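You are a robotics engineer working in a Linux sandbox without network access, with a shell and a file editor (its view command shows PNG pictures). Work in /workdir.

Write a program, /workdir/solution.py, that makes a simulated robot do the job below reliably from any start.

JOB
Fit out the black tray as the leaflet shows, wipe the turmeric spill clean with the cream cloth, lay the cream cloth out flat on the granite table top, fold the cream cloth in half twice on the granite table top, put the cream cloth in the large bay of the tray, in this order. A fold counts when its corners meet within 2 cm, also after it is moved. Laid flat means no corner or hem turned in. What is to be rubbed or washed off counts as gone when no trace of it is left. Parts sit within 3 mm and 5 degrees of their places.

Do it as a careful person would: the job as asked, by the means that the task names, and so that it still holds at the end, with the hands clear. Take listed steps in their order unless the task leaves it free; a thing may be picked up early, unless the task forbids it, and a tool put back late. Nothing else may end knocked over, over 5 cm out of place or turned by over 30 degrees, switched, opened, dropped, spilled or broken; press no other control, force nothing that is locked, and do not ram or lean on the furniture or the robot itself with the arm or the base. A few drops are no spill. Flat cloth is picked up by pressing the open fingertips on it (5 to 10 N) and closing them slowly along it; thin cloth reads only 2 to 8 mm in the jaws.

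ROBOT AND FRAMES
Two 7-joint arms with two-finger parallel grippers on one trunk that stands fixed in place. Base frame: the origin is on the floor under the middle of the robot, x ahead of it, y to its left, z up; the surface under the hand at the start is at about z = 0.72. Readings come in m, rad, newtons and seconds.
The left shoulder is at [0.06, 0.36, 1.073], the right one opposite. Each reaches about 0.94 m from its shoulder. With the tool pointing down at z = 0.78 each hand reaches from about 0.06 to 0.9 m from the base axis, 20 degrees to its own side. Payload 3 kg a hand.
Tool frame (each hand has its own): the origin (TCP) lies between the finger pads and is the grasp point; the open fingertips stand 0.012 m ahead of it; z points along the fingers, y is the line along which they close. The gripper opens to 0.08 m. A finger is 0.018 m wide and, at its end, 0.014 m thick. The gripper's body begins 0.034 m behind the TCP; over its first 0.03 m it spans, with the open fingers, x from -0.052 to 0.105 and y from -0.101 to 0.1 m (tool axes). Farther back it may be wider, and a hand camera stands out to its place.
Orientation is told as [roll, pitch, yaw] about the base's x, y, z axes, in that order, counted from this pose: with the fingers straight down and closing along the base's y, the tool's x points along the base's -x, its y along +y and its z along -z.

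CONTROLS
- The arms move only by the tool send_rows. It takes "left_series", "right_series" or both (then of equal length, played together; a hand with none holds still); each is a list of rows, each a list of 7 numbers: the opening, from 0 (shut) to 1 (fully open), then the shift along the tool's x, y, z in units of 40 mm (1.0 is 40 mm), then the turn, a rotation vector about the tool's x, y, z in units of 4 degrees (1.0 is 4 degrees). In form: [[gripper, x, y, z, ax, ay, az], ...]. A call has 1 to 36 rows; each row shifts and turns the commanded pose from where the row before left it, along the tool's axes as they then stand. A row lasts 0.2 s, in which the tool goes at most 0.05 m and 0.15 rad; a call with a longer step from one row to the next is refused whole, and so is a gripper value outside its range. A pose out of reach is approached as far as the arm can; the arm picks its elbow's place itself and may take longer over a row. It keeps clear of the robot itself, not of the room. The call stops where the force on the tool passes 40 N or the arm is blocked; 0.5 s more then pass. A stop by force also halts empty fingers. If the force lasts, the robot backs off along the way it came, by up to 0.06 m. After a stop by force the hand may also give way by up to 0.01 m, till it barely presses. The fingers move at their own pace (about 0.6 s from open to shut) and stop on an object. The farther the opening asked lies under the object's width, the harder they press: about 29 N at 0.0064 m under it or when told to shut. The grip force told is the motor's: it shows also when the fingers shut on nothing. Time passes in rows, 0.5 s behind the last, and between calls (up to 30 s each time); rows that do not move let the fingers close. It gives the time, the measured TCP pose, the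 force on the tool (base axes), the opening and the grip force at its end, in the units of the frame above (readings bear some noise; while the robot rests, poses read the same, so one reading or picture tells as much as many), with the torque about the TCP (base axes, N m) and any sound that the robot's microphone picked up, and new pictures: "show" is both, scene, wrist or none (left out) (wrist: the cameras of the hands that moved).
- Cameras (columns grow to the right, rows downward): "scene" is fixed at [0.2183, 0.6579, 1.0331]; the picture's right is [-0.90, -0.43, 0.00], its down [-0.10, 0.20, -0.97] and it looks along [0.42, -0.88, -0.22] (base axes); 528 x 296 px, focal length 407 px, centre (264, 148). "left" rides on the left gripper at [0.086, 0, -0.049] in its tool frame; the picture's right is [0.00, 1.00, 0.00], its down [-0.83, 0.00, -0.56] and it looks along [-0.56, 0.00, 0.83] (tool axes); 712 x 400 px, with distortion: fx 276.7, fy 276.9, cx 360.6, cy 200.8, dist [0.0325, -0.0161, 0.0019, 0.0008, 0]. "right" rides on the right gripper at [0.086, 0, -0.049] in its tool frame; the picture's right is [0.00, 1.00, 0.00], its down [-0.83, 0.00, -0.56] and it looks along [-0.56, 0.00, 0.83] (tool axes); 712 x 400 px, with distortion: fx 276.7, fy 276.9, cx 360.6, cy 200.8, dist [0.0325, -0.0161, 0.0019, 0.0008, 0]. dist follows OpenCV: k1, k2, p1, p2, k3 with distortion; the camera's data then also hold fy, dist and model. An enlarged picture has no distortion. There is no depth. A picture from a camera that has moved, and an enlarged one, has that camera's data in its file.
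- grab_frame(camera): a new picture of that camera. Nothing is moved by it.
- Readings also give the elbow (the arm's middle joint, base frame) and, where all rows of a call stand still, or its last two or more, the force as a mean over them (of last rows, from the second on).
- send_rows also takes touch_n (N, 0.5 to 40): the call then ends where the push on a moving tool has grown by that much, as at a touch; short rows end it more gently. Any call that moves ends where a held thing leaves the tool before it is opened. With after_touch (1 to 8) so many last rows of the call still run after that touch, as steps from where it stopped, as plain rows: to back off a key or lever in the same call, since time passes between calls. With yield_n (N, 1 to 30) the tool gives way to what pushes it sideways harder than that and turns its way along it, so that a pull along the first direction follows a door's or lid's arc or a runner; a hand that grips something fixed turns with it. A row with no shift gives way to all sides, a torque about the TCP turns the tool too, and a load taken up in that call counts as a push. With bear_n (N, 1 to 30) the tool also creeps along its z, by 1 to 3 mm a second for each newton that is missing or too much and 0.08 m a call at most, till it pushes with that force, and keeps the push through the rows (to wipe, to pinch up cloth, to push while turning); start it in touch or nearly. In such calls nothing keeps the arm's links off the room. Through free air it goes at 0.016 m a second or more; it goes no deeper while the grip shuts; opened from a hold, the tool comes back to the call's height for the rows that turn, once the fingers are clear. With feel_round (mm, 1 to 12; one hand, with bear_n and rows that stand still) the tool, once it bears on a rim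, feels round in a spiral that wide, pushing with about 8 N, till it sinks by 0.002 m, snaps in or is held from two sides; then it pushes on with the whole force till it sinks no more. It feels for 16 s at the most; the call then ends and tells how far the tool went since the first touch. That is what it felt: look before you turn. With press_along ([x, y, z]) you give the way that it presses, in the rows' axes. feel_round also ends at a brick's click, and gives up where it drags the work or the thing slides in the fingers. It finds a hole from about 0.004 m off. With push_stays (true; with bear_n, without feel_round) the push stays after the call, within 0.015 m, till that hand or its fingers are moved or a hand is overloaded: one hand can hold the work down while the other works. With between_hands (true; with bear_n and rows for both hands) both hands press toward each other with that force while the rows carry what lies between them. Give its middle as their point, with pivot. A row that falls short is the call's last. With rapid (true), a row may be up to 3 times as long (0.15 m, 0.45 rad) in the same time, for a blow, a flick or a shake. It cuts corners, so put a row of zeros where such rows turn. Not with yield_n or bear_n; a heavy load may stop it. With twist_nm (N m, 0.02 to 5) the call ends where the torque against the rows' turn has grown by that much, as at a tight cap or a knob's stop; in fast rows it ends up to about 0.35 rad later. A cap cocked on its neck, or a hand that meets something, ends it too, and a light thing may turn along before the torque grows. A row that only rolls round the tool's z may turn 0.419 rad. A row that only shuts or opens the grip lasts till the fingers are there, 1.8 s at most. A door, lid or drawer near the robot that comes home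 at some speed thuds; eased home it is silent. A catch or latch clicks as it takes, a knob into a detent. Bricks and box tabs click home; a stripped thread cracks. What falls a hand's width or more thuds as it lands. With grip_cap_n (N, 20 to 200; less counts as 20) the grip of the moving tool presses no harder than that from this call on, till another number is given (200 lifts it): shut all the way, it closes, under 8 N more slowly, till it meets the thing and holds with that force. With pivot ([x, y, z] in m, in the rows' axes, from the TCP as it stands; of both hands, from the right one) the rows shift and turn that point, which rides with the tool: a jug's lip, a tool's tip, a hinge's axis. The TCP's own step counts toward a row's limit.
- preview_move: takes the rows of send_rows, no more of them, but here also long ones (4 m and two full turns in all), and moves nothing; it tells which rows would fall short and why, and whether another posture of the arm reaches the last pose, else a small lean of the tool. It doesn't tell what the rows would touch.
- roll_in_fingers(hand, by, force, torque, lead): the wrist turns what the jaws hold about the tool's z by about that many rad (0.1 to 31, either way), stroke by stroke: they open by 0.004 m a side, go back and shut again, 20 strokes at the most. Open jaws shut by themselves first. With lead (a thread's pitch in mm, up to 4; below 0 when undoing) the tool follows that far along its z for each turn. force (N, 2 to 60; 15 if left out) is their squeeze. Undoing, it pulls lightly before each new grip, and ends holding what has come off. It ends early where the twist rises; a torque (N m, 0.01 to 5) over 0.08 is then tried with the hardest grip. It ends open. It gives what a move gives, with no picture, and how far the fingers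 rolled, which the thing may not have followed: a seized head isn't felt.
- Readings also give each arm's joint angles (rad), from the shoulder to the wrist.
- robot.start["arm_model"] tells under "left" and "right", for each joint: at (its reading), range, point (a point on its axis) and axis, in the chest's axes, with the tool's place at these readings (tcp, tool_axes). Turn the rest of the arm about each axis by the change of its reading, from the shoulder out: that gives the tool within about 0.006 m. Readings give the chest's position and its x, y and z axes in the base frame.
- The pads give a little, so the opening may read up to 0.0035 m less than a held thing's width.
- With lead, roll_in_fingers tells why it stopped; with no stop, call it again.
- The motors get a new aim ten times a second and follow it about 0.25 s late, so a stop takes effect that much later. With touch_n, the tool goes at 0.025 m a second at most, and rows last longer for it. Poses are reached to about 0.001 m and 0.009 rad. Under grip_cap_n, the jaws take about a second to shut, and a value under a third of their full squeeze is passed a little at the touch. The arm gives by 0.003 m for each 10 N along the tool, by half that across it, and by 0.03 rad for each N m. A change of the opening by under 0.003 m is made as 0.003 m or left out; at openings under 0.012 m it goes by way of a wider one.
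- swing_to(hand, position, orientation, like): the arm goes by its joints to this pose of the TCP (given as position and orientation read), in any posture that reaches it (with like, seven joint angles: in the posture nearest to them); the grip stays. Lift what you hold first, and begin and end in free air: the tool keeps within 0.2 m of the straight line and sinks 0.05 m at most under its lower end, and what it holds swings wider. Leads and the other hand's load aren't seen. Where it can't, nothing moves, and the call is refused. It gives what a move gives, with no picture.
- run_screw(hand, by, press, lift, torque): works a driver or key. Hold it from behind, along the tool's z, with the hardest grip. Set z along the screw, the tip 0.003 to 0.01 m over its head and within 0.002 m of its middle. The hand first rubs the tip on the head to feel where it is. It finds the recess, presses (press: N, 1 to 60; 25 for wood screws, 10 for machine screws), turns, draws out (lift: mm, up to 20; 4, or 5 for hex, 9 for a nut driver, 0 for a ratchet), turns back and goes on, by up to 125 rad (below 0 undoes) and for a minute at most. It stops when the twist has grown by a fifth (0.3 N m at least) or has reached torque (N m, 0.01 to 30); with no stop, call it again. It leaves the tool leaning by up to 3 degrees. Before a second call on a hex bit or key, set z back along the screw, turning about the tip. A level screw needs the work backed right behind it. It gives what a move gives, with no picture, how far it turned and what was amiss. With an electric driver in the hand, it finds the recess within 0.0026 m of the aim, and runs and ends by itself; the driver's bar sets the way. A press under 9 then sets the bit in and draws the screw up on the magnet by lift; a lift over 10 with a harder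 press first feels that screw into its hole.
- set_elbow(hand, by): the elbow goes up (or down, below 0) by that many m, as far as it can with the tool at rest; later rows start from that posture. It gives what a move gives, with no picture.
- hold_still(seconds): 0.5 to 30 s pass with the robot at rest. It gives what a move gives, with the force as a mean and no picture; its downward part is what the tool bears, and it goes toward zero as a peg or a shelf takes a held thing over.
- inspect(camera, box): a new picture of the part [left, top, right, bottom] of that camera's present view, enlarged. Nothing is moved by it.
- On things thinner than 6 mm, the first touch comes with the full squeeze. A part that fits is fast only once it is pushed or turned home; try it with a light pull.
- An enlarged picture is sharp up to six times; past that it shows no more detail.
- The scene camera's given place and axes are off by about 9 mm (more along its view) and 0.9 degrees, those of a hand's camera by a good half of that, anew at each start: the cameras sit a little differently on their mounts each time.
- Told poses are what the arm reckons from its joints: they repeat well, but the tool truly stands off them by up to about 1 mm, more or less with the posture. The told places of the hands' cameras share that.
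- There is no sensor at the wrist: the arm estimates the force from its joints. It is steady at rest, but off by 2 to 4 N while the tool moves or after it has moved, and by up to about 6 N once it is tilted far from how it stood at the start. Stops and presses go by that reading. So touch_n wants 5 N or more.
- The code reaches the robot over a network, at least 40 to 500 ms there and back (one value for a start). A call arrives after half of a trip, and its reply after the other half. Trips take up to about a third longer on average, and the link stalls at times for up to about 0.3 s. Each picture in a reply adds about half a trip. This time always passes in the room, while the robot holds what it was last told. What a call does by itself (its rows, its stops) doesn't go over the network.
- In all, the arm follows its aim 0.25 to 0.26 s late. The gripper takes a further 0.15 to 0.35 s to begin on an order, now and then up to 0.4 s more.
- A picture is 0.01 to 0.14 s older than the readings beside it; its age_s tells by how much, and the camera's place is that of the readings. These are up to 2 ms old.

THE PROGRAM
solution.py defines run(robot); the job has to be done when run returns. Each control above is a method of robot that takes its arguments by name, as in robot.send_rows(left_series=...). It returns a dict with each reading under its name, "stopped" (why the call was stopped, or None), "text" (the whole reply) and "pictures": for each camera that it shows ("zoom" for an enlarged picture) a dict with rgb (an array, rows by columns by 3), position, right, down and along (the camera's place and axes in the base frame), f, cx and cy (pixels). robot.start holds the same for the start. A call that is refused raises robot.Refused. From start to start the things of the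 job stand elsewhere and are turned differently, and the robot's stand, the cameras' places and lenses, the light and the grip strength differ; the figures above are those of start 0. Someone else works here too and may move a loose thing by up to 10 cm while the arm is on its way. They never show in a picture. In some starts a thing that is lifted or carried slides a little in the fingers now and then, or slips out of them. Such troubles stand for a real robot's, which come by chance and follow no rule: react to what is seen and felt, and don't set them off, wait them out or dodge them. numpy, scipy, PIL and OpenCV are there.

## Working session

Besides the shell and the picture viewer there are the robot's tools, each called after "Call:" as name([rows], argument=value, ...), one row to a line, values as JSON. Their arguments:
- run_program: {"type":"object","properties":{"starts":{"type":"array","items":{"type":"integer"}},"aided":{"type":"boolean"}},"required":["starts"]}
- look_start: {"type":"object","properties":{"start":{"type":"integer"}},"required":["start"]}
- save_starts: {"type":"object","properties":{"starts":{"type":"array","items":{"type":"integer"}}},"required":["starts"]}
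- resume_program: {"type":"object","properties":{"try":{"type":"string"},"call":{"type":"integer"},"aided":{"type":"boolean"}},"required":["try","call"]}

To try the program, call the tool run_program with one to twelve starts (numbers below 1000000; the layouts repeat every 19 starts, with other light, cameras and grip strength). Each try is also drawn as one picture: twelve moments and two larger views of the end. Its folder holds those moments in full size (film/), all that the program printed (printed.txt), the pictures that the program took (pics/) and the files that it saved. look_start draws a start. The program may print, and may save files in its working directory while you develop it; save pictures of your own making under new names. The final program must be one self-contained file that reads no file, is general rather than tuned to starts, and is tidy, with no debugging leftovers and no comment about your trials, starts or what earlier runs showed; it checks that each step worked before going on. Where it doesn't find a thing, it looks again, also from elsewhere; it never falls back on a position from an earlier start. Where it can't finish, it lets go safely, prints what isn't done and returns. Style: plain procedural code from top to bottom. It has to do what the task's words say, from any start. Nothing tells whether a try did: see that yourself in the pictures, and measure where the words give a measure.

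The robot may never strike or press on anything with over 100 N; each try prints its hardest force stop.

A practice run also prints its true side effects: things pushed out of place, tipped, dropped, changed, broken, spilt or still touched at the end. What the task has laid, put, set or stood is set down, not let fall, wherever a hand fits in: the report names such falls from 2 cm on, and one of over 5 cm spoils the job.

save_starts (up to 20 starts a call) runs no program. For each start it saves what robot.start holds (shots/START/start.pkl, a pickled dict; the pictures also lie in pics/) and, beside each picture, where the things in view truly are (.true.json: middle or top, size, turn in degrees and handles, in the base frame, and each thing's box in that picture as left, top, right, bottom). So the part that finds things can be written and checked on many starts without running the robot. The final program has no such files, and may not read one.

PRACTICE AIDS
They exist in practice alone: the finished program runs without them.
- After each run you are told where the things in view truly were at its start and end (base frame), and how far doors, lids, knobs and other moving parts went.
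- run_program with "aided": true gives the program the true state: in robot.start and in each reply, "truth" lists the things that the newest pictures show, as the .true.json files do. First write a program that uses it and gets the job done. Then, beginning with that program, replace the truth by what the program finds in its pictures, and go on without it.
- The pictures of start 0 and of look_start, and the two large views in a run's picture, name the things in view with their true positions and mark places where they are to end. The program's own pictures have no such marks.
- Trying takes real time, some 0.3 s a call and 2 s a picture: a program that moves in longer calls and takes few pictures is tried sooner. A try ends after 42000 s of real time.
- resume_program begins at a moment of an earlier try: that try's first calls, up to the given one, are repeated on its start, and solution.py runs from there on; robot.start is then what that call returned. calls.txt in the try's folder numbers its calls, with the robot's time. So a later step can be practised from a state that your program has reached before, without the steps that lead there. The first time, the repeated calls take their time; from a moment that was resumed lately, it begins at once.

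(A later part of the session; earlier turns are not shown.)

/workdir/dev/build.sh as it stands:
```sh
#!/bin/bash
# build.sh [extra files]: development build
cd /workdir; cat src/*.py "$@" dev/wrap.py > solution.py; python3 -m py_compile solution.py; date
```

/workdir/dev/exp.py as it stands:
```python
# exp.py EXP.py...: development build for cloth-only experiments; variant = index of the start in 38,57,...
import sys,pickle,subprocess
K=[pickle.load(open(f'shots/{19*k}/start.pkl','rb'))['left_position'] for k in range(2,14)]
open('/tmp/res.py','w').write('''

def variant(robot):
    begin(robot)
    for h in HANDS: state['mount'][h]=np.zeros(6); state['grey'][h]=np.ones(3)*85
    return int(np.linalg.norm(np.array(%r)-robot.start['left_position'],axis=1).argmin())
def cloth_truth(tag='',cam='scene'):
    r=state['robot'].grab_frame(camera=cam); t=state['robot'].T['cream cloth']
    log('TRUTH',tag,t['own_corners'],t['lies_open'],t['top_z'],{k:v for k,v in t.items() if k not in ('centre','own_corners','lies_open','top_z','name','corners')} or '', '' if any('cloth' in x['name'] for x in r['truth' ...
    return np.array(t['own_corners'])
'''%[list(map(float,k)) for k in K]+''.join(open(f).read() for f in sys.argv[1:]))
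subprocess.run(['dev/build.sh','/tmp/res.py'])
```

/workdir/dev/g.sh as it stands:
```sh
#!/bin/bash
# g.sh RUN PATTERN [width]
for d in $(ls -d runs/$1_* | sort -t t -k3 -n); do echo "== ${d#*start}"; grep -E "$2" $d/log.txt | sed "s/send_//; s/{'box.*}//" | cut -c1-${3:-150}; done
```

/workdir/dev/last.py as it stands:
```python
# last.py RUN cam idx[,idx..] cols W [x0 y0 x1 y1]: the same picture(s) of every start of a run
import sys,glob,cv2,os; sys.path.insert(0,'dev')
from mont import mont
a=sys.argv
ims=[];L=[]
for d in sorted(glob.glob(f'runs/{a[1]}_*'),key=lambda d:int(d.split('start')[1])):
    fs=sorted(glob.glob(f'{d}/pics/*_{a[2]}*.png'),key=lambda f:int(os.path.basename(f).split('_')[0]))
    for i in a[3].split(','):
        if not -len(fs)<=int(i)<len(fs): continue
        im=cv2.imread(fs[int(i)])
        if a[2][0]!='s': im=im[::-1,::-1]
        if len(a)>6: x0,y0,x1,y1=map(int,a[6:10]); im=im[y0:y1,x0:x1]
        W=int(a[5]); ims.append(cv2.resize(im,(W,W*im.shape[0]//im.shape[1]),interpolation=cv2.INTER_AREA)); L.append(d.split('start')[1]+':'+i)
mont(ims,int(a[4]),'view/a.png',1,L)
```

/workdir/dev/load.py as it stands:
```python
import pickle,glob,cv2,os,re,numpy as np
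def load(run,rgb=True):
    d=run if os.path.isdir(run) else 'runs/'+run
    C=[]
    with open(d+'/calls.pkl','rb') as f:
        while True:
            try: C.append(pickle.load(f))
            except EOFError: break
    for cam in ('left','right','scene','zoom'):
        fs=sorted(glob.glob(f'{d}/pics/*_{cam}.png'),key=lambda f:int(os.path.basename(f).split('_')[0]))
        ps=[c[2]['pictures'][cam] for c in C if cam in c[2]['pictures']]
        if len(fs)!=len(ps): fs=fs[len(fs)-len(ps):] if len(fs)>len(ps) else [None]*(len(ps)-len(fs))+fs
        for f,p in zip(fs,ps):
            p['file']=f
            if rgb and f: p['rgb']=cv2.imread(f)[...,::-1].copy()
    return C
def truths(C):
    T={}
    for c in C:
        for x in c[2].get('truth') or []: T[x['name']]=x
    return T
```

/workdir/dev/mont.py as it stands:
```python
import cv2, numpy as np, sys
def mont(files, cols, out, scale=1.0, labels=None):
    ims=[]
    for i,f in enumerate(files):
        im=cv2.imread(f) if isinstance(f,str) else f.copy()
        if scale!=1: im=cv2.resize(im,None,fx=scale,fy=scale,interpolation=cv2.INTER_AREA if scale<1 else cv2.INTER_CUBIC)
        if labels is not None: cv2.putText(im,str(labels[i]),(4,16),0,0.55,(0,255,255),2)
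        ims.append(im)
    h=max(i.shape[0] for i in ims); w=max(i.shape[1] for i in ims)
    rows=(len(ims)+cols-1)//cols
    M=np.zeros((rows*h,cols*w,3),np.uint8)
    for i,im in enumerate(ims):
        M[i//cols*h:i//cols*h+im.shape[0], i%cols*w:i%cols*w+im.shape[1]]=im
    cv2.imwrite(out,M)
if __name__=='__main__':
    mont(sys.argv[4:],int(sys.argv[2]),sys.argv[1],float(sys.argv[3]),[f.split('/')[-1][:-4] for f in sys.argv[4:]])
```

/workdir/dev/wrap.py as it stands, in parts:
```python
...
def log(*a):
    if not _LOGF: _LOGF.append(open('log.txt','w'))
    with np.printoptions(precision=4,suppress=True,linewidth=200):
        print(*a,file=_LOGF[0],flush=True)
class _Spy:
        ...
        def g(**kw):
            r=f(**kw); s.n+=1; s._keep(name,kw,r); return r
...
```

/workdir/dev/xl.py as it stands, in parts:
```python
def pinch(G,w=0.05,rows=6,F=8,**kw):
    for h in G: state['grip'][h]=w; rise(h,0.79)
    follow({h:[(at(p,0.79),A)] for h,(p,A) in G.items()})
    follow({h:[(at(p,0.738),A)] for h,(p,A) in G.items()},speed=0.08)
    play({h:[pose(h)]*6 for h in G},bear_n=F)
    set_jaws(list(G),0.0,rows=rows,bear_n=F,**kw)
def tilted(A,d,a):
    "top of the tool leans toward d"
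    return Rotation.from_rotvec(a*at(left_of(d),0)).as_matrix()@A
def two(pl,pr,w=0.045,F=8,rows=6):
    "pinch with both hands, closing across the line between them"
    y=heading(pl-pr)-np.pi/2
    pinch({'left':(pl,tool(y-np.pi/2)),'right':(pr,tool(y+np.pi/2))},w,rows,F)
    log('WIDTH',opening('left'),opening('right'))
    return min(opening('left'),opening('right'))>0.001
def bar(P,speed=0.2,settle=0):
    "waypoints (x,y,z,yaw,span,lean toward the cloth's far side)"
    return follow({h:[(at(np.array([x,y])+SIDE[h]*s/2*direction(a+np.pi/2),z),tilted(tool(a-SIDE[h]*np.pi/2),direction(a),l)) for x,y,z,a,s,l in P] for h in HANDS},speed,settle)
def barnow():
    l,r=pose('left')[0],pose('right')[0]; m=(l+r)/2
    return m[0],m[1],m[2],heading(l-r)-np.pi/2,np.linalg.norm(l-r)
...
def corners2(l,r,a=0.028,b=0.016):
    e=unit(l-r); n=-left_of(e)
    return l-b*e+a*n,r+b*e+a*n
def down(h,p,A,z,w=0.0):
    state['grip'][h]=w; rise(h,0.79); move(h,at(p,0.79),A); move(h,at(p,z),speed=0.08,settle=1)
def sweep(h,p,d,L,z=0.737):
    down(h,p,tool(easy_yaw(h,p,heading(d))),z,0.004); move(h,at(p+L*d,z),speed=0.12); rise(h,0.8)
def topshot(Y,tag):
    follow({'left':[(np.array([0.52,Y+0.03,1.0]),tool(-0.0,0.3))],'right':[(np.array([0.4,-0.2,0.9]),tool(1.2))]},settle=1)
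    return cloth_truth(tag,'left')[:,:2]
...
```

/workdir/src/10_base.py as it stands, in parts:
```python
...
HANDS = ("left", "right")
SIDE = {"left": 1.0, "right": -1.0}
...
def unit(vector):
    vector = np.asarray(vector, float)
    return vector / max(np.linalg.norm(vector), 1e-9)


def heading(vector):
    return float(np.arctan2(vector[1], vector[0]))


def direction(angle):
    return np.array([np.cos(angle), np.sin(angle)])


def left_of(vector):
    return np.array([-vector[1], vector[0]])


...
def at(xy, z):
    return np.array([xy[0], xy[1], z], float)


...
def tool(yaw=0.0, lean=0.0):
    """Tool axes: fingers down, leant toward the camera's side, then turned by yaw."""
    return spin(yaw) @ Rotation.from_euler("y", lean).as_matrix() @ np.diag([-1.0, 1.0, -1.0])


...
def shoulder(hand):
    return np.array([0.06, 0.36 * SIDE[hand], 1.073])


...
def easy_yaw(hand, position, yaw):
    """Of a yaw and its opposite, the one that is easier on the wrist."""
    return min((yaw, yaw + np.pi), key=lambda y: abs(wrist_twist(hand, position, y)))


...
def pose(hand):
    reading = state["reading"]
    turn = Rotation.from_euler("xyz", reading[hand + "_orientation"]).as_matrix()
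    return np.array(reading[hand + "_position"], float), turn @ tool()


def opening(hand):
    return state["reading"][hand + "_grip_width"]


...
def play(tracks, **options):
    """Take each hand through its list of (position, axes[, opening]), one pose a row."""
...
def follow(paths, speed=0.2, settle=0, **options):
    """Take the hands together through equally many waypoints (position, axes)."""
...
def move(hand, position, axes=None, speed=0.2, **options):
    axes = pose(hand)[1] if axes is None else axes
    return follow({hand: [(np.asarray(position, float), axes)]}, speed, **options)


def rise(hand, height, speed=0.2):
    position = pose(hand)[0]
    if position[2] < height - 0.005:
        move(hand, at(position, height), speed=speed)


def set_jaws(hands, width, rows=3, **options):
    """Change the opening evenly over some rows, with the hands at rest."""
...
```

Call:
run_program(starts=[38,57,76,95,114,133,152,171,190,209,228,247], aided=true)

```text
start 38: the program ran to its end; ended at 19 s after 11 calls; force stops 0; side effects: none; picture: runs/014_start38/film.png
truly, at the start (base frame, m): yellow rack middle [0.742, -0.272, 0.734], turned -100.0 degrees; white soap tub middle [0.706, -0.069, 0.742], turned -57.0 degrees; green scourer middle [0.601, -0.287, 0.73], turned 88.0 degrees; cream cloth middle [0.582, 0.195, 0.725], its own corners [[0.594, 0.227, 0.725], [0.382, 0.143, 0.724], [0.515, 0.233, 0.722], [0.785, 0.244, 0.721]], 57% lying open; turmeric spill middle [0.59, -0.15, 0.72], turned -90.0 degrees; granite table top top [0.65, -0.15, 0.72], turned -90.0 degrees; large bay of the tray top [0.603, -0.485, 0.724], turned -90.0 degrees; black tray middle [0.645, -0.485, 0.733], turned -90.0 degrees
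truly, at the end (base frame, m): yellow rack middle [0.742, -0.272, 0.734], turned -100.0 degrees; white soap tub middle [0.706, -0.069, 0.742], turned -57.0 degrees; green scourer middle [0.601, -0.287, 0.73], turned 88.0 degrees; cream cloth middle [0.581, 0.194, 0.723], its own corners [[0.516, 0.375, 0.721], [0.386, 0.135, 0.724], [0.507, 0.175, 0.722], [0.772, 0.26, 0.721]], 71% lying open; turmeric spill middle [0.59, -0.15, 0.72], turned -90.0 degrees; granite table top top [0.65, -0.15, 0.72], turned -90.0 degrees; large bay of the tray top [0.603, -0.485, 0.724], turned -90.0 degrees; black tray middle [0.645, -0.485, 0.733], turned -90.0 degrees

start 57: the program ran to its end; ended at 18 s after 11 calls; force stops 0; side effects: none; picture: runs/014_start57/film.png
truly, at the start (base frame, m): yellow rack middle [0.742, -0.272, 0.734], turned -100.0 degrees; white soap tub middle [0.706, -0.069, 0.742], turned -57.0 degrees; green scourer middle [0.601, -0.287, 0.73], turned 88.0 degrees; cream cloth middle [0.582, 0.195, 0.725], its own corners [[0.594, 0.227, 0.725], [0.382, 0.143, 0.724], [0.515, 0.233, 0.722], [0.785, 0.244, 0.721]], 57% lying open; turmeric spill middle [0.59, -0.15, 0.72], turned -90.0 degrees; granite table top top [0.65, -0.15, 0.72], turned -90.0 degrees; large bay of the tray top [0.602, -0.485, 0.724], turned -90.0 degrees; black tray middle [0.645, -0.485, 0.733], turned -90.0 degrees
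truly, at the end (base frame, m): yellow rack middle [0.742, -0.272, 0.734], turned -100.0 degrees; white soap tub middle [0.706, -0.069, 0.742], turned -57.0 degrees; green scourer middle [0.601, -0.287, 0.73], turned 88.0 degrees; cream cloth middle [0.621, 0.164, 0.723], its own corners [[0.483, 0.299, 0.721], [0.471, 0.026, 0.724], [0.566, 0.11, 0.722], [0.762, 0.308, 0.721]], 71% lying open; turmeric spill middle [0.59, -0.15, 0.72], turned -90.0 degrees; granite table top top [0.65, -0.15, 0.72], turned -90.0 degrees; large bay of the tray top [0.602, -0.485, 0.724], turned -90.0 degrees; black tray middle [0.645, -0.485, 0.733], turned -90.0 degrees

start 76: the program ran to its end; ended at 19 s after 11 calls; force stops 0; side effects: none; picture: runs/014_start76/film.png
truly, at the start (base frame, m): yellow rack middle [0.742, -0.272, 0.734], turned -100.0 degrees; white soap tub middle [0.706, -0.069, 0.742], turned -57.0 degrees; green scourer middle [0.601, -0.287, 0.73], turned 88.0 degrees; cream cloth middle [0.582, 0.195, 0.725], its own corners [[0.594, 0.227, 0.725], [0.382, 0.143, 0.724], [0.515, 0.233, 0.722], [0.785, 0.244, 0.721]], 57% lying open; turmeric spill middle [0.59, -0.15, 0.72], turned -90.0 degrees; granite table top top [0.65, -0.15, 0.72], turned -90.0 degrees; large bay of the tray top [0.603, -0.485, 0.724], turned -90.0 degrees; black tray middle [0.645, -0.485, 0.733], turned -90.0 degrees
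truly, at the end (base frame, m): yellow rack middle [0.742, -0.272, 0.734], turned -100.0 degrees; white soap tub middle [0.706, -0.069, 0.742], turned -57.0 degrees; green scourer middle [0.601, -0.287, 0.73], turned 88.0 degrees; cream cloth middle [0.579, 0.194, 0.723], its own corners [[0.519, 0.376, 0.721], [0.383, 0.141, 0.724], [0.503, 0.175, 0.722], [0.769, 0.26, 0.721]], 71% lying open; turmeric spill middle [0.59, -0.15, 0.72], turned -90.0 degrees; granite table top top [0.65, -0.15, 0.72], turned -90.0 degrees; large bay of the tray top [0.603, -0.485, 0.724], turned -90.0 degrees; black tray middle [0.645, -0.485, 0.733], turned -90.0 degrees

start 95: the program ran to its end; ended at 33 s after 18 calls; force stops 0; side effects: none; picture: runs/014_start95/film.png
truly, at the start (base frame, m): yellow rack middle [0.742, -0.272, 0.734], turned -100.0 degrees; white soap tub middle [0.706, -0.069, 0.742], turned -57.0 degrees; green scourer middle [0.601, -0.287, 0.73], turned 88.0 degrees; cream cloth middle [0.582, 0.195, 0.725], its own corners [[0.594, 0.227, 0.725], [0.382, 0.143, 0.724], [0.515, 0.233, 0.722], [0.785, 0.244, 0.721]], 57% lying open; turmeric spill middle [0.59, -0.15, 0.72], turned -90.0 degrees; granite table top top [0.65, -0.15, 0.72], turned -90.0 degrees; large bay of the tray top [0.602, -0.485, 0.724], turned -90.0 degrees; black tray middle [0.645, -0.485, 0.733], turned -90.0 degrees
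truly, at the end (base frame, m): yellow rack middle [0.742, -0.272, 0.734], turned -100.0 degrees; white soap tub middle [0.706, -0.069, 0.742], turned -57.0 degrees; green scourer middle [0.601, -0.287, 0.73], turned 88.0 degrees; cream cloth middle [0.502, 0.142, 0.724], its own corners [[0.345, 0.295, 0.721], [0.321, 0.018, 0.721], [0.667, 0.038, 0.721], [0.687, 0.262, 0.722]], 91% lying open; turmeric spill middle [0.59, -0.15, 0.72], turned -90.0 degrees; granite table top top [0.65, -0.15, 0.72], turned -90.0 degrees; large bay of the tray top [0.602, -0.485, 0.724], turned -90.0 degrees; black tray middle [0.645, -0.485, 0.733], turned -90.0 degrees

start 114: the program ran to its end; ended at 37 s after 18 calls; force stops 0; side effects: none; picture: runs/014_start114/film.png
truly, at the start (base frame, m): yellow rack middle [0.742, -0.272, 0.734], turned -100.0 degrees; white soap tub middle [0.706, -0.069, 0.742], turned -57.0 degrees; green scourer middle [0.601, -0.287, 0.73], turned 88.0 degrees; cream cloth middle [0.582, 0.195, 0.725], its own corners [[0.594, 0.227, 0.725], [0.382, 0.143, 0.724], [0.515, 0.233, 0.722], [0.785, 0.244, 0.721]], 57% lying open; turmeric spill middle [0.59, -0.15, 0.72], turned -90.0 degrees; granite table top top [0.65, -0.15, 0.72], turned -90.0 degrees; large bay of the tray top [0.603, -0.485, 0.724], turned -90.0 degrees; black tray middle [0.645, -0.485, 0.733], turned -90.0 degrees; leaflet middle [0.934, -0.135, 0.853], turned -96.0 degrees
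truly, at the end (base frame, m): yellow rack middle [0.742, -0.272, 0.734], turned -100.0 degrees; white soap tub middle [0.706, -0.069, 0.742], turned -57.0 degrees; cream cloth middle [0.511, 0.138, 0.724], its own corners [[0.368, 0.288, 0.721], [0.387, 0.014, 0.721], [0.608, 0.008, 0.721], [0.691, 0.266, 0.722]], 86% lying open; turmeric spill middle [0.59, -0.15, 0.72], turned -90.0 degrees

start 133: the program ran to its end; ended at 35 s after 18 calls; force stops 0; side effects: none; picture: runs/014_start133/film.png
truly, at the start (base frame, m): yellow rack middle [0.742, -0.272, 0.734], turned -100.0 degrees; white soap tub middle [0.706, -0.069, 0.742], turned -57.0 degrees; green scourer middle [0.601, -0.287, 0.73], turned 88.0 degrees; cream cloth middle [0.582, 0.195, 0.725], its own corners [[0.594, 0.227, 0.725], [0.382, 0.143, 0.724], [0.515, 0.233, 0.722], [0.785, 0.244, 0.721]], 57% lying open; turmeric spill middle [0.59, -0.15, 0.72], turned -90.0 degrees; granite table top top [0.65, -0.15, 0.72], turned -90.0 degrees; large bay of the tray top [0.602, -0.485, 0.724], turned -90.0 degrees; black tray middle [0.645, -0.485, 0.733], turned -90.0 degrees; leaflet middle [0.934, -0.135, 0.853], turned -96.0 degrees
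truly, at the end (base frame, m): white soap tub middle [0.706, -0.069, 0.742], turned -57.0 degrees; cream cloth middle [0.506, 0.14, 0.724], its own corners [[0.348, 0.291, 0.721], [0.326, 0.014, 0.721], [0.676, 0.022, 0.721], [0.677, 0.268, 0.722]], 90% lying open; turmeric spill middle [0.59, -0.15, 0.72], turned -90.0 degrees

start 152: the program ran to its end; ended at 91 s after 39 calls; force stops 0; side effects: none; picture: runs/014_start152/film.png
truly, at the start (base frame, m): yellow rack middle [0.742, -0.272, 0.734], turned -100.0 degrees; white soap tub middle [0.706, -0.069, 0.742], turned -57.0 degrees; green scourer middle [0.601, -0.287, 0.73], turned 88.0 degrees; cream cloth middle [0.582, 0.195, 0.725], its own corners [[0.594, 0.227, 0.725], [0.382, 0.143, 0.724], [0.515, 0.233, 0.722], [0.785, 0.244, 0.721]], 57% lying open; turmeric spill middle [0.59, -0.15, 0.72], turned -90.0 degrees; granite table top top [0.65, -0.15, 0.72], turned -90.0 degrees; large bay of the tray top [0.603, -0.485, 0.724], turned -90.0 degrees; black tray middle [0.645, -0.485, 0.733], turned -90.0 degrees
truly, at the end (base frame, m): yellow rack middle [0.742, -0.272, 0.734], turned -100.0 degrees; white soap tub middle [0.706, -0.069, 0.742], turned -57.0 degrees; green scourer middle [0.601, -0.287, 0.73], turned 88.0 degrees; cream cloth middle [0.569, 0.101, 0.728], its own corners [[0.613, 0.079, 0.752], [0.612, 0.008, 0.728], [0.659, -0.01, 0.721], [0.635, 0.1, 0.758]], 37% lying open; turmeric spill middle [0.59, -0.15, 0.72], turned -90.0 degrees; granite table top top [0.65, -0.15, 0.72], turned -90.0 degrees; large bay of the tray top [0.603, -0.485, 0.724], turned -90.0 degrees; black tray middle [0.645, -0.485, 0.733], turned -90.0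 degrees

start 171: the program ran to its end; ended at 56 s after 36 calls; force stops 0; side effects: none; picture: runs/014_start171/film.png
truly, at the start (base frame, m): yellow rack middle [0.742, -0.272, 0.734], turned -100.0 degrees; white soap tub middle [0.706, -0.069, 0.742], turned -57.0 degrees; green scourer middle [0.601, -0.287, 0.73], turned 88.0 degrees; cream cloth middle [0.582, 0.195, 0.725], its own corners [[0.594, 0.227, 0.725], [0.382, 0.143, 0.724], [0.515, 0.233, 0.722], [0.785, 0.244, 0.721]], 57% lying open; turmeric spill middle [0.59, -0.15, 0.72], turned -90.0 degrees; granite table top top [0.65, -0.15, 0.72], turned -90.0 degrees; large bay of the tray top [0.602, -0.485, 0.724], turned -90.0 degrees; black tray middle [0.645, -0.485, 0.733], turned -90.0 degrees
truly, at the end (base frame, m): white soap tub middle [0.706, -0.069, 0.742], turned -57.0 degrees; cream cloth middle [0.514, 0.149, 0.727], its own corners [[0.427, 0.318, 0.739], [0.465, 0.055, 0.733], [0.659, 0.022, 0.721], [0.673, 0.264, 0.722]], 65% lying open; turmeric spill middle [0.59, -0.15, 0.72], turned -90.0 degrees; large bay of the tray top [0.602, -0.485, 0.724], turned -90.0 degrees

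start 190: the program ran to its end; ended at 63 s after 36 calls; force stops 0; side effects: none; picture: runs/014_start190/film.png
truly, at the start (base frame, m): yellow rack middle [0.742, -0.272, 0.734], turned -100.0 degrees; white soap tub middle [0.706, -0.069, 0.742], turned -57.0 degrees; green scourer middle [0.601, -0.287, 0.73], turned 88.0 degrees; cream cloth middle [0.582, 0.195, 0.725], its own corners [[0.594, 0.227, 0.725], [0.382, 0.143, 0.724], [0.515, 0.233, 0.722], [0.785, 0.244, 0.721]], 57% lying open; turmeric spill middle [0.59, -0.15, 0.72], turned -90.0 degrees; granite table top top [0.65, -0.15, 0.72], turned -90.0 degrees; large bay of the tray top [0.603, -0.485, 0.724], turned -90.0 degrees; black tray middle [0.645, -0.485, 0.733], turned -90.0 degrees
truly, at the end (base frame, m): yellow rack middle [0.742, -0.272, 0.734], turned -100.0 degrees; white soap tub middle [0.706, -0.069, 0.742], turned -57.0 degrees; cream cloth middle [0.504, 0.138, 0.722], its own corners [[0.377, 0.289, 0.724], [0.462, 0.026, 0.721], [0.665, -0.005, 0.721], [0.669, 0.275, 0.722]], 85% lying open; turmeric spill middle [0.59, -0.15, 0.72], turned -90.0 degrees

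start 209: the program ran to its end; ended at 34 s after 18 calls; force stops 0; side effects: none; picture: runs/014_start209/film.png
truly, at the start (base frame, m): yellow rack middle [0.742, -0.272, 0.734], turned -100.0 degrees; white soap tub middle [0.706, -0.069, 0.742], turned -57.0 degrees; green scourer middle [0.601, -0.287, 0.73], turned 88.0 degrees; cream cloth middle [0.582, 0.195, 0.725], its own corners [[0.594, 0.227, 0.725], [0.382, 0.143, 0.724], [0.515, 0.233, 0.722], [0.785, 0.244, 0.721]], 57% lying open; turmeric spill middle [0.59, -0.15, 0.72], turned -90.0 degrees; granite table top top [0.65, -0.15, 0.72], turned -90.0 degrees; large bay of the tray top [0.603, -0.485, 0.724], turned -90.0 degrees; black tray middle [0.645, -0.485, 0.733], turned -90.0 degrees
truly, at the end (base frame, m): yellow rack middle [0.742, -0.272, 0.734], turned -100.0 degrees; white soap tub middle [0.706, -0.069, 0.742], turned -57.0 degrees; green scourer middle [0.601, -0.287, 0.73], turned 88.0 degrees; cream cloth middle [0.511, 0.135, 0.721], its own corners [[0.352, 0.29, 0.721], [0.327, 0.019, 0.721], [0.678, -0.009, 0.721], [0.691, 0.266, 0.722]], 97% lying open; turmeric spill middle [0.59, -0.15, 0.72], turned -90.0 degrees; granite table top top [0.65, -0.15, 0.72], turned -90.0 degrees; large bay of the tray top [0.603, -0.485, 0.724], turned -90.0 degrees; black tray middle [0.645, -0.485, 0.733], turned -90.0 degrees

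start 228: the program ran to its end; ended at 63 s after 36 calls; force stops 0; side effects: none; picture: runs/014_start228/film.png
truly, at the start (base frame, m): yellow rack middle [0.742, -0.272, 0.734], turned -100.0 degrees; white soap tub middle [0.706, -0.069, 0.742], turned -57.0 degrees; green scourer middle [0.601, -0.287, 0.73], turned 88.0 degrees; cream cloth middle [0.582, 0.195, 0.725], its own corners [[0.594, 0.227, 0.725], [0.382, 0.143, 0.724], [0.515, 0.233, 0.722], [0.785, 0.244, 0.721]], 57% lying open; turmeric spill middle [0.59, -0.15, 0.72], turned -90.0 degrees; granite table top top [0.65, -0.15, 0.72], turned -90.0 degrees; large bay of the tray top [0.603, -0.485, 0.724], turned -90.0 degrees; black tray middle [0.645, -0.485, 0.733], turned -90.0 degrees
truly, at the end (base frame, m): yellow rack middle [0.742, -0.272, 0.734], turned -100.0 degrees; white soap tub middle [0.706, -0.069, 0.742], turned -57.0 degrees; cream cloth middle [0.512, 0.143, 0.727], its own corners [[0.389, 0.282, 0.721], [0.432, 0.01, 0.73], [0.638, 0.087, 0.752], [0.68, 0.269, 0.722]], 70% lying open; turmeric spill middle [0.59, -0.15, 0.72], turned -90.0 degrees

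start 247: the program ran to its end; ended at 36 s after 18 calls; force stops 0; side effects: none; picture: runs/014_start247/film.png
truly, at the start (base frame, m): yellow rack middle [0.742, -0.272, 0.734], turned -100.0 degrees; white soap tub middle [0.706, -0.069, 0.742], turned -57.0 degrees; green scourer middle [0.601, -0.287, 0.73], turned 88.0 degrees; cream cloth middle [0.582, 0.195, 0.725], its own corners [[0.594, 0.227, 0.725], [0.382, 0.143, 0.724], [0.515, 0.233, 0.722], [0.785, 0.244, 0.721]], 57% lying open; turmeric spill middle [0.59, -0.15, 0.72], turned -90.0 degrees; granite table top top [0.65, -0.15, 0.72], turned -90.0 degrees; large bay of the tray top [0.603, -0.485, 0.724], turned -90.0 degrees; black tray middle [0.645, -0.485, 0.733], turned -90.0 degrees
truly, at the end (base frame, m): yellow rack middle [0.742, -0.272, 0.734], turned -100.0 degrees; white soap tub middle [0.706, -0.069, 0.742], turned -57.0 degrees; cream cloth middle [0.506, 0.141, 0.724], its own corners [[0.348, 0.292, 0.721], [0.324, 0.017, 0.721], [0.675, 0.022, 0.721], [0.689, 0.263, 0.722]], 91% lying open; turmeric spill middle [0.59, -0.15, 0.72], turned -90.0 degrees; granite table top top [0.65, -0.15, 0.72], turned -90.0 degrees
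```

```bash
cd /workdir; dev/g.sh 014 "VARI|WIDTH|free|fold|stopped|Error"; python3 dev/last.py 014 l -5,-3,-1 9 200 156 40 556 400
```

```text
== 38
== 57
== 76
== 95
WIDTH 0.0019 0.0026
TRUTH free [[0.345, 0.295, 0.721], [0.321, 0.018, 0.721], [0.667, 0.038, 0.721], [0.687, 0.262, 0.722]] 0.91 0.755  
== 114
WIDTH 0.002 0.0025
TRUTH free [[0.368, 0.288, 0.721], [0.387, 0.014, 0.721], [0.608, 0.008, 0.721], [0.691, 0.266, 0.722]] 0.86 0.753  
== 133
WIDTH 0.0021 0.0027
TRUTH free [[0.348, 0.291, 0.721], [0.326, 0.014, 0.721], [0.676, 0.022, 0.721], [0.677, 0.268, 0.722]] 0.9 0.752  
== 152
WIDTH 0.0063 0.0027
TRUTH free [[0.348, 0.294, 0.721], [0.323, 0.016, 0.721], [0.665, 0.044, 0.738], [0.69, 0.256, 0.722]] 0.93 0.751  
VARIANT {'w': 0.04, 'a': 0.01}
WIDTH 0.0027 0.0025
TRUTH fold1 [[0.624, 0.263, 0.739], [0.599, -0.008, 0.729], [0.659, -0.012, 0.721], [0.678, 0.264, 0.722]] 0.59 0.739  
WIDTH 0.0032
TRUTH fold2 [[0.613, 0.079, 0.752], [0.612, 0.008, 0.728], [0.659, -0.01, 0.721], [0.635, 0.1, 0.758]] 0.37 0.759  
== 171
WIDTH 0.0019 0.0026
TRUTH free [[0.349, 0.293, 0.721], [0.384, 0.019, 0.721], [0.669, 0.037, 0.721], [0.694, 0.254, 0.722]] 0.85 0.756  
VARIANT {'w': 0.04, 'a': 0.003}
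WIDTH 0.0061 0.0024
TRUTH fold1 [[0.427, 0.318, 0.739], [0.465, 0.055, 0.733], [0.659, 0.022, 0.721], [0.673, 0.264, 0.722]] 0.65 0.753  
WIDTH 0.0
TRUTH fold2 [[0.427, 0.318, 0.739], [0.465, 0.055, 0.733], [0.659, 0.022, 0.721], [0.673, 0.264, 0.722]] 0.65 0.753  
== 190
WIDTH 0.0067 0.0026
TRUTH free [[0.351, 0.282, 0.721], [0.387, 0.012, 0.721], [0.632, 0.005, 0.721], [0.684, 0.275, 0.722]] 0.87 0.75  
VARIANT {'lean': 0.5, 'zend': 0.76}
WIDTH 0.0125 0.0024
TRUTH fold1 [[0.377, 0.289, 0.724], [0.462, 0.026, 0.721], [0.665, -0.005, 0.721], [0.669, 0.275, 0.722]] 0.85 0.746  
WIDTH 0.0
TRUTH fold2 [[0.377, 0.289, 0.724], [0.462, 0.026, 0.721], [0.665, -0.005, 0.721], [0.669, 0.275, 0.722]] 0.85 0.746  
== 209
WIDTH 0.002 0.0025
TRUTH free [[0.352, 0.29, 0.721], [0.327, 0.019, 0.721], [0.678, -0.009, 0.721], [0.691, 0.266, 0.722]] 0.97 0.733  
== 228
WIDTH 0.0018 0.0065
TRUTH free [[0.355, 0.297, 0.721], [0.337, 0.02, 0.721], [0.659, 0.097, 0.743], [0.692, 0.271, 0.722]] 0.87 0.75  
VARIANT {'H': 0.07}
WIDTH 0.006 0.006
TRUTH fold1 [[0.389, 0.282, 0.721], [0.432, 0.01, 0.73], [0.638, 0.087, 0.752], [0.68, 0.269, 0.722]] 0.7 0.755  
WIDTH 0.0
TRUTH fold2 [[0.389, 0.282, 0.721], [0.432, 0.01, 0.73], [0.638, 0.087, 0.752], [0.68, 0.269, 0.722]] 0.7 0.755  
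== 247
WIDTH 0.0017 0.0025
TRUTH free [[0.348, 0.292, 0.721], [0.324, 0.017, 0.721], [0.675, 0.022, 0.721], [0.689, 0.263, 0.722]] 0.91 0.751  
```

View /workdir/view/a.png

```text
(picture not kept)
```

```bash
cd /workdir; cut -c1-330 runs/014_start133/log.txt | tail -14; grep -E "TRUTH" runs/014_start152/log.txt | cut -c1-130; ls runs/014_start209/pics/*.png
```

```text
  #9 15.8 send_ {'bear_n': 8} L [0.5385, 0.3603, 0.7341] [0.002, 0.0, -2.142] F[0.3, 0.7, 7.0] w0.0444 R [0.4085, 0.1578, 0.7339] [0.0, -0.003, 1.0] F[-1.0, -0.6, 8.0] w0.045 
  #10 20.0 send_ {'bear_n': 8} L [0.539, 0.3597, 0.734] [0.007, 0.002, -2.142] F[1.6, -1.6, 7.7] w0.0021 R [0.4086, 0.158, 0.7339] [0.0, -0.009, 0.997] F[1.0, 0.6, 8.4] w0.0027 
WIDTH 0.0021 0.0027
  #11 23.4 send_  L [0.641, 0.2701, 1.0163] [-0.007, 0.0, -1.571] F[0.0, -1.2, -0.6] w0.0018 R [0.6411, 0.0312, 1.0171] [0.003, 0.005, 1.569] F[0.5, -0.2, 0.6] w0.0024 
  #12 grab_frame scene
TRUTH hang [[0.641, 0.285, 1.003], [0.63, 0.014, 0.99], [0.688, 0.037, 0.721], [0.673, 0.267, 0.722]] 0.14 1.02  
  #13 27.7 send_  L [0.3696, 0.2694, 0.7445] [0.298, 0.0, -1.567] F[-0.4, 1.0, 1.2] w0.0018 R [0.3698, 0.0285, 0.7444] [-0.296, 0.002, 1.576] F[3.0, 1.1, -0.6] w0.0024 
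  #14 29.9 send_  L [0.3699, 0.2694, 0.7447] [0.297, 0.0, -1.567] F[-0.5, 1.5, 1.2] w0.0498 R [0.3698, 0.0285, 0.7448] [-0.295, 0.0, 1.576] F[3.1, 0.9, 1.3] w0.0495 
  #15 32.1 send_  L [0.3593, 0.2705, 0.831] [0.003, -0.003, -1.571] F[0.8, 1.3, 0.4] w0.0498 R [0.3596, 0.0305, 0.8294] [-0.002, 0.002, 1.574] F[0.0, -0.3, -0.3] w0.0495 
  #16 33.6 send_  L [0.3876, 0.2548, 0.8584] [0.006, 0.049, -1.292] F[-0.7, -1.0, -0.1] w0.0498 R [0.3679, -0.0306, 0.8547] [-0.007, -0.005, 1.49] F[-0.3, 1.2, 2.0] w0.0495  left hand out of reach, approached as far as the arm can: row 3 (row 3: joint 5, 6 at its end (1 is at the shoulder); short by 0.01 m and 0.052 rad)
  #17 grab_frame left
TRUTH free [[0.348, 0.291, 0.721], [0.326, 0.014, 0.721], [0.676, 0.022, 0.721], [0.677, 0.268, 0.722]] 0.9 0.752  
  #18 inspect left
wall 172.77491331100464
TRUTH  [[0.594, 0.227, 0.725], [0.382, 0.143, 0.724], [0.515, 0.233, 0.722], [0.785, 0.244, 0.721]] 0.57 0.749  
TRUTH opened [[0.522, 0.387, 0.721], [0.376, 0.158, 0.724], [0.512, 0.243, 0.722], [0.782, 0.242, 0.721]] 0.67 0.745  
TRUTH hang [[0.642, 0.291, 1.008], [0.628, 0.014, 0.991], [0.679, 0.069, 0.721], [0.697, 0.262, 0.722]] 0.18 1.022  
TRUTH free [[0.348, 0.294, 0.721], [0.323, 0.016, 0.721], [0.665, 0.044, 0.738], [0.69, 0.256, 0.722]] 0.93 0.751  
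TRUTH pinched [[0.357, 0.29, 0.721], [0.334, 0.026, 0.737], [0.658, -0.012, 0.721], [0.678, 0.264, 0.722]] 0.97 0.744  
TRUTH laid [[0.593, 0.269, 0.735], [0.574, 0.005, 0.75], [0.659, -0.012, 0.721], [0.678, 0.264, 0.722]] 0.59 0.756  
TRUTH fold1 [[0.624, 0.263, 0.739], [0.599, -0.008, 0.729], [0.659, -0.012, 0.721], [0.678, 0.264, 0.722]] 0.59 0.739  
TRUTH laid [[0.614, 0.081, 0.75], [0.612, 0.008, 0.728], [0.659, -0.01, 0.721], [0.616, 0.11, 0.729]] 0.36 0.771  
TRUTH fold2 [[0.613, 0.079, 0.752], [0.612, 0.008, 0.728], [0.659, -0.01, 0.721], [0.635, 0.1, 0.758]] 0.37 0.759  
runs/014_start209/pics/000_left.png
runs/014_start209/pics/000_right.png
runs/014_start209/pics/000_scene.png
runs/014_start209/pics/001_scene.png
runs/014_start209/pics/007_scene.png
runs/014_start209/pics/015_scene.png
runs/014_start209/pics/021_left.png
runs/014_start209/pics/022_zoom.png
```

```bash
cd /workdir && cp runs/014_start209/pics/*zoom.png view/b.png; python3 dev/last.py 014 s 3 5 360
```

```text
(no output)
```

View /workdir/view/b.png

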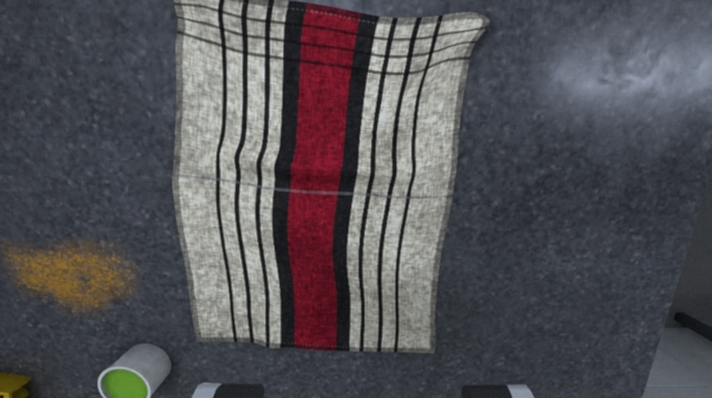

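View /workdir/view/a.png

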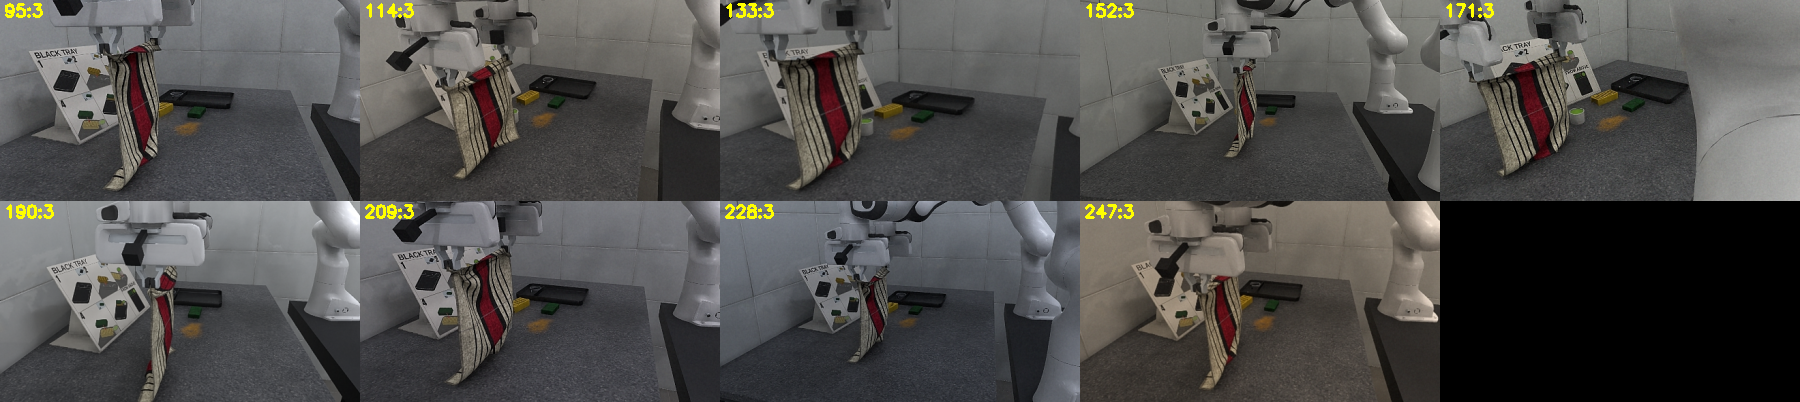

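```bash
cd /workdir && python3 -c "
import sys; sys.path.insert(0,'dev')
from load import *
d=pickle.load(open('shots/0/start.pkl','rb'))
m=d['arm_model']['left']
for k,v in m.items():
    if isinstance(v,list) and isinstance(v[0],dict):
        for j in v: print(j)
    else: print(k,v)
for r in ('014_start133','014_start152'):
  C=load(r,False)
  for i,c in enumerate(C[:17]):
    if 'left_joint angles' in c[2] and i>9: print(i,c[2]['left_position'],c[2]['left_joint angles'],c[2]['right_joint angles'])
"
```

```text
at [0.27279, 0.25482, 0.09006, 1.81444, -0.02583, 1.07285, 0.37263]
range [[-2.86234, 2.86234], [-1.72788, 1.72788], [-2.86234, 2.86234], [0.10472, 3.03687], [-2.86234, 2.86234], [-0.57596, 3.12414], [-3.64774, 2.07694]]
point [[0.06, 0.36, 0.0], [0.06, 0.36, 0.0], [0.1367, 0.3385, 0.3058], [0.2113, 0.31, 0.2851], [0.5631, 0.1748, 0.1743], [0.5631, 0.1748, 0.1743], [0.6451, 0.1428, 0.0674]]
axis [[0.0, 0.0, -1.0], [0.2695, 0.963, 0.0], [-0.2428, 0.0679, -0.9677], [0.3522, 0.9356, -0.0227], [-0.8186, 0.3197, 0.4772], [0.3638, 0.9315, 0.0], [-0.0004, 0.0001, 1.0]]
slides [False, False, False, False, False, False, False]
tcp [0.6451, 0.1428, -0.0326]
tool_axes [[-1.0, -0.0002, -0.0004], [-0.0002, 1.0, -0.0001], [0.0004, -0.0001, -1.0]]
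10 [0.539, 0.3597, 0.734] [-0.363, 0.576, 0.262, 2.368, -0.599, 0.248, -1.7] [0.686, 0.812, 0.283, 1.855, -0.415, 0.524, 0.251]
11 [0.641, 0.2701, 1.0163] [-0.387, 0.208, 0.569, 1.984, -0.133, 0.991, -1.326] [0.241, 0.569, 0.457, 1.461, -0.264, 1.18, -0.833]
13 [0.3696, 0.2694, 0.7445] [-0.169, 0.4, 0.288, 2.639, -2.498, 0.225, 1.002] [0.878, 0.548, -0.052, 2.314, -1.197, 0.206, 0.431]
14 [0.3699, 0.2694, 0.7447] [-0.168, 0.398, 0.286, 2.639, -2.496, 0.223, 1.0] [0.873, 0.548, -0.049, 2.316, -1.192, 0.206, 0.424]
15 [0.3593, 0.2705, 0.831] [1.049, 0.396, -0.932, 2.506, -2.428, -0.496, 1.077] [0.354, 0.342, 0.515, 2.41, -0.386, 0.459, -0.382]
16 [0.3876, 0.2548, 0.8584] [0.883, 0.347, -0.634, 2.325, -2.847, -0.574, 1.874] [0.211, 0.166, 0.574, 2.566, -0.218, 0.436, -0.515]
10 [0.5375, 0.3588, 0.7341] [-0.325, 0.567, 0.232, 2.377, -0.555, 0.236, -1.731] [0.66, 0.819, 0.309, 1.852, -0.447, 0.538, 0.255]
11 [0.6416, 0.2708, 1.0165] [-0.346, 0.201, 0.522, 1.986, -0.12, 0.986, -1.332] [0.215, 0.559, 0.485, 1.48, -0.278, 1.171, -0.815]
13 [0.3693, 0.2689, 0.7464] [0.216, 0.356, -0.106, 2.829, -0.731, -0.054, -0.719] [0.499, 0.572, 0.314, 2.321, -0.565, 0.321, -0.265]
14 [0.3694, 0.2695, 0.7459] [0.22, 0.358, -0.11, 2.831, -0.731, -0.058, -0.721] [0.499, 0.572, 0.314, 2.32, -0.565, 0.321, -0.265]
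15 [0.3597, 0.2703, 0.8305] [-0.321, -0.087, 0.686, 2.985, 0.241, 0.234, -1.44] [0.363, 0.34, 0.506, 2.41, -0.377, 0.459, -0.389]
16 [0.5189, 0.1791, 1.0004] [-0.492, 0.115, 0.852, 2.124, 0.019, 1.22, 0.353] [0.0, -0.408, 0.346, 2.824, 0.213, 0.714, -1.04]
```

```bash
cd /workdir && cat >> dev/xl.py <<'EOF'
def stretch(Y=0.15,lean=0.3,zend=0.75):
    x,y,z,a,s=barnow(); s+=0.003
    bar([(x+0.05*np.cos(a),y+0.05*np.sin(a),0.88,a,s,0),(0.46,Y,1.08,0,s,0),(0.33,Y,1.08,0,s,0)],settle=4); cloth_truth('hang')
    bar([(0.37,Y,1.045,0,s,0),(0.45,Y,0.99,0,s,0),(0.66,Y,0.78,0,s,lean),(0.70,Y,zend,0,s,lean)])
    set_jaws(HANDS,0.04,rows=1); bar([(0.73,Y,0.82,0,s,lean)],0.12)
    return topshot(Y,'free')
def slide(h,p,q,turn,w=0.06,F=8):
    y0=easy_yaw(h,p,0 if h=='left' else 0)
    y0=heading(p-shoulder(h)[:2])-SIDE[h]*np.pi/4-turn/2
    down(h,p,tool(y0),0.738,w); play({h:[pose(h)]*5},bear_n=F)
    move(h,at(q,pose(h)[0][2]),tool(y0+turn),speed=0.12,bear_n=F); rise(h,0.8)
def fold1(l,r,far,w=0.04,a=0.012,lean=0.3,H=0.08,zend=0.75):
    if not two(*corners2(l,r,a),w=w): return False
    c=cloth_truth('pinched')[:,:2]
    x,y,z,t,s=barnow(); f=c[far]; t2=heading(f[0]-f[1])-np.pi/2; d=direction(t2); g=f.mean(0)-(a+w/2-0.004)*d
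    P=[(x+(g[0]-x)*u,y+(g[1]-y)*u,zz,t+(t2-t)*u,s,lean*u) for u,zz in ((0.15,z+0.55*H),(0.35,z+0.92*H),(0.55,z+H),(0.78,z+0.7*H),(1,zend))]
    bar(P,0.12)
    set_jaws(HANDS,0.04,rows=1); bar([(P[-1][0]+0.02*d[0],P[-1][1]+0.02*d[1],0.82,t2,s,lean)],0.1)
    return True
def midfold(h,m,d,w=0.06,lean=0.3,zend=0.755,drag=0.02):
    A=tool(easy_yaw(h,m,heading(d)+np.pi/2))
    pinch({h:(m,A)},w,10,9); log('WIDTH',opening(h))
    if opening(h)<0.001: rise(h,0.8); return
    l=0.175-w/2; z=0.732+l
    follow({h:[(at(m,z+0.02),A)]},0.12,settle=2); cloth_truth('hung')
    B=tilted(A,d,lean)
    follow({h:[(at(m+0.06*d,z-0.02),A),(at(m+(l+0.02)*d,zend+0.01),B),(at(m+(l+0.02+drag)*d,zend),B)]},0.12); cloth_truth('laid')
    set_jaws([h],0.05,rows=1); move(h,at(m+d*(l+0.04+drag),0.83),speed=0.1)
def endfold(h,m,far,w=0.05,a=0.012,roll=0.035,lean=0.3,H=0.1,zend=0.755):
    d=unit(far-m); m=m+a*d; A=tool(easy_yaw(h,m,heading(d)+np.pi/2))
    pinch({h:(m,tilted(A,d,-roll))},w,7,9); log('WIDTH',opening(h)); z=0.735
    if opening(h)<0.001: rise(h,0.8); return
    D=np.linalg.norm(far-m)-(a+w/2)-0.012
    follow({h:[(at(m+d*D*u,zz),tilted(A,d,lean*u)) for u,zz in ((0.15,z+0.55*H),(0.35,z+0.92*H),(0.55,z+H),(0.78,z+0.7*H),(1,zend))]},0.12); cloth_truth('laid')
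    set_jaws([h],0.05,rows=1); move(h,at(m+d*(D+0.02),0.83),speed=0.1)
EOF
cat > dev/x8.py <<'EOF'
def run(robot):
    v=variant(robot); h='left'
    c=cloth_truth()[:,:2]
    m=(c[1]+c[3])/2; n=left_of(c[3]-m); d=unit(m+n-c[0])
    sweep(h,np.array([0.525,0.19]),d,0.16)
    c=cloth_truth('opened')[:,:2]
    w,a=[(0.04,0.013),(0.035,0.022)][v%2]
    if not two(*corners2(c[0],c[1],a),w=w): return
    c=stretch(0.15)
    slide(h,c.mean(0),np.array([0.53,0.17]),np.pi/2,[0.06,0.08][v//6]); c=topshot(0.15,'turned')
    if robot.T['cream cloth']['lies_open']<0.9: return
    if not fold1(c[0],c[3],[1,2],w,a): return
    c=topshot(0.15,'fold1')
    e=unit(c[1]-c[2]); n=left_of(e)
    if v%3==1: endfold(h,(c[0]+c[1])/2+0.055*n,(c[2]+c[3])/2+0.055*n)
    else: midfold(h,c.mean(0)+0.06*n,e,[0.06,0,0.04][v%3])
    topshot(0.2,'fold2')
EOF
python3 dev/exp.py dev/xl.py dev/x8.py
```

```text
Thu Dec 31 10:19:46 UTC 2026
```

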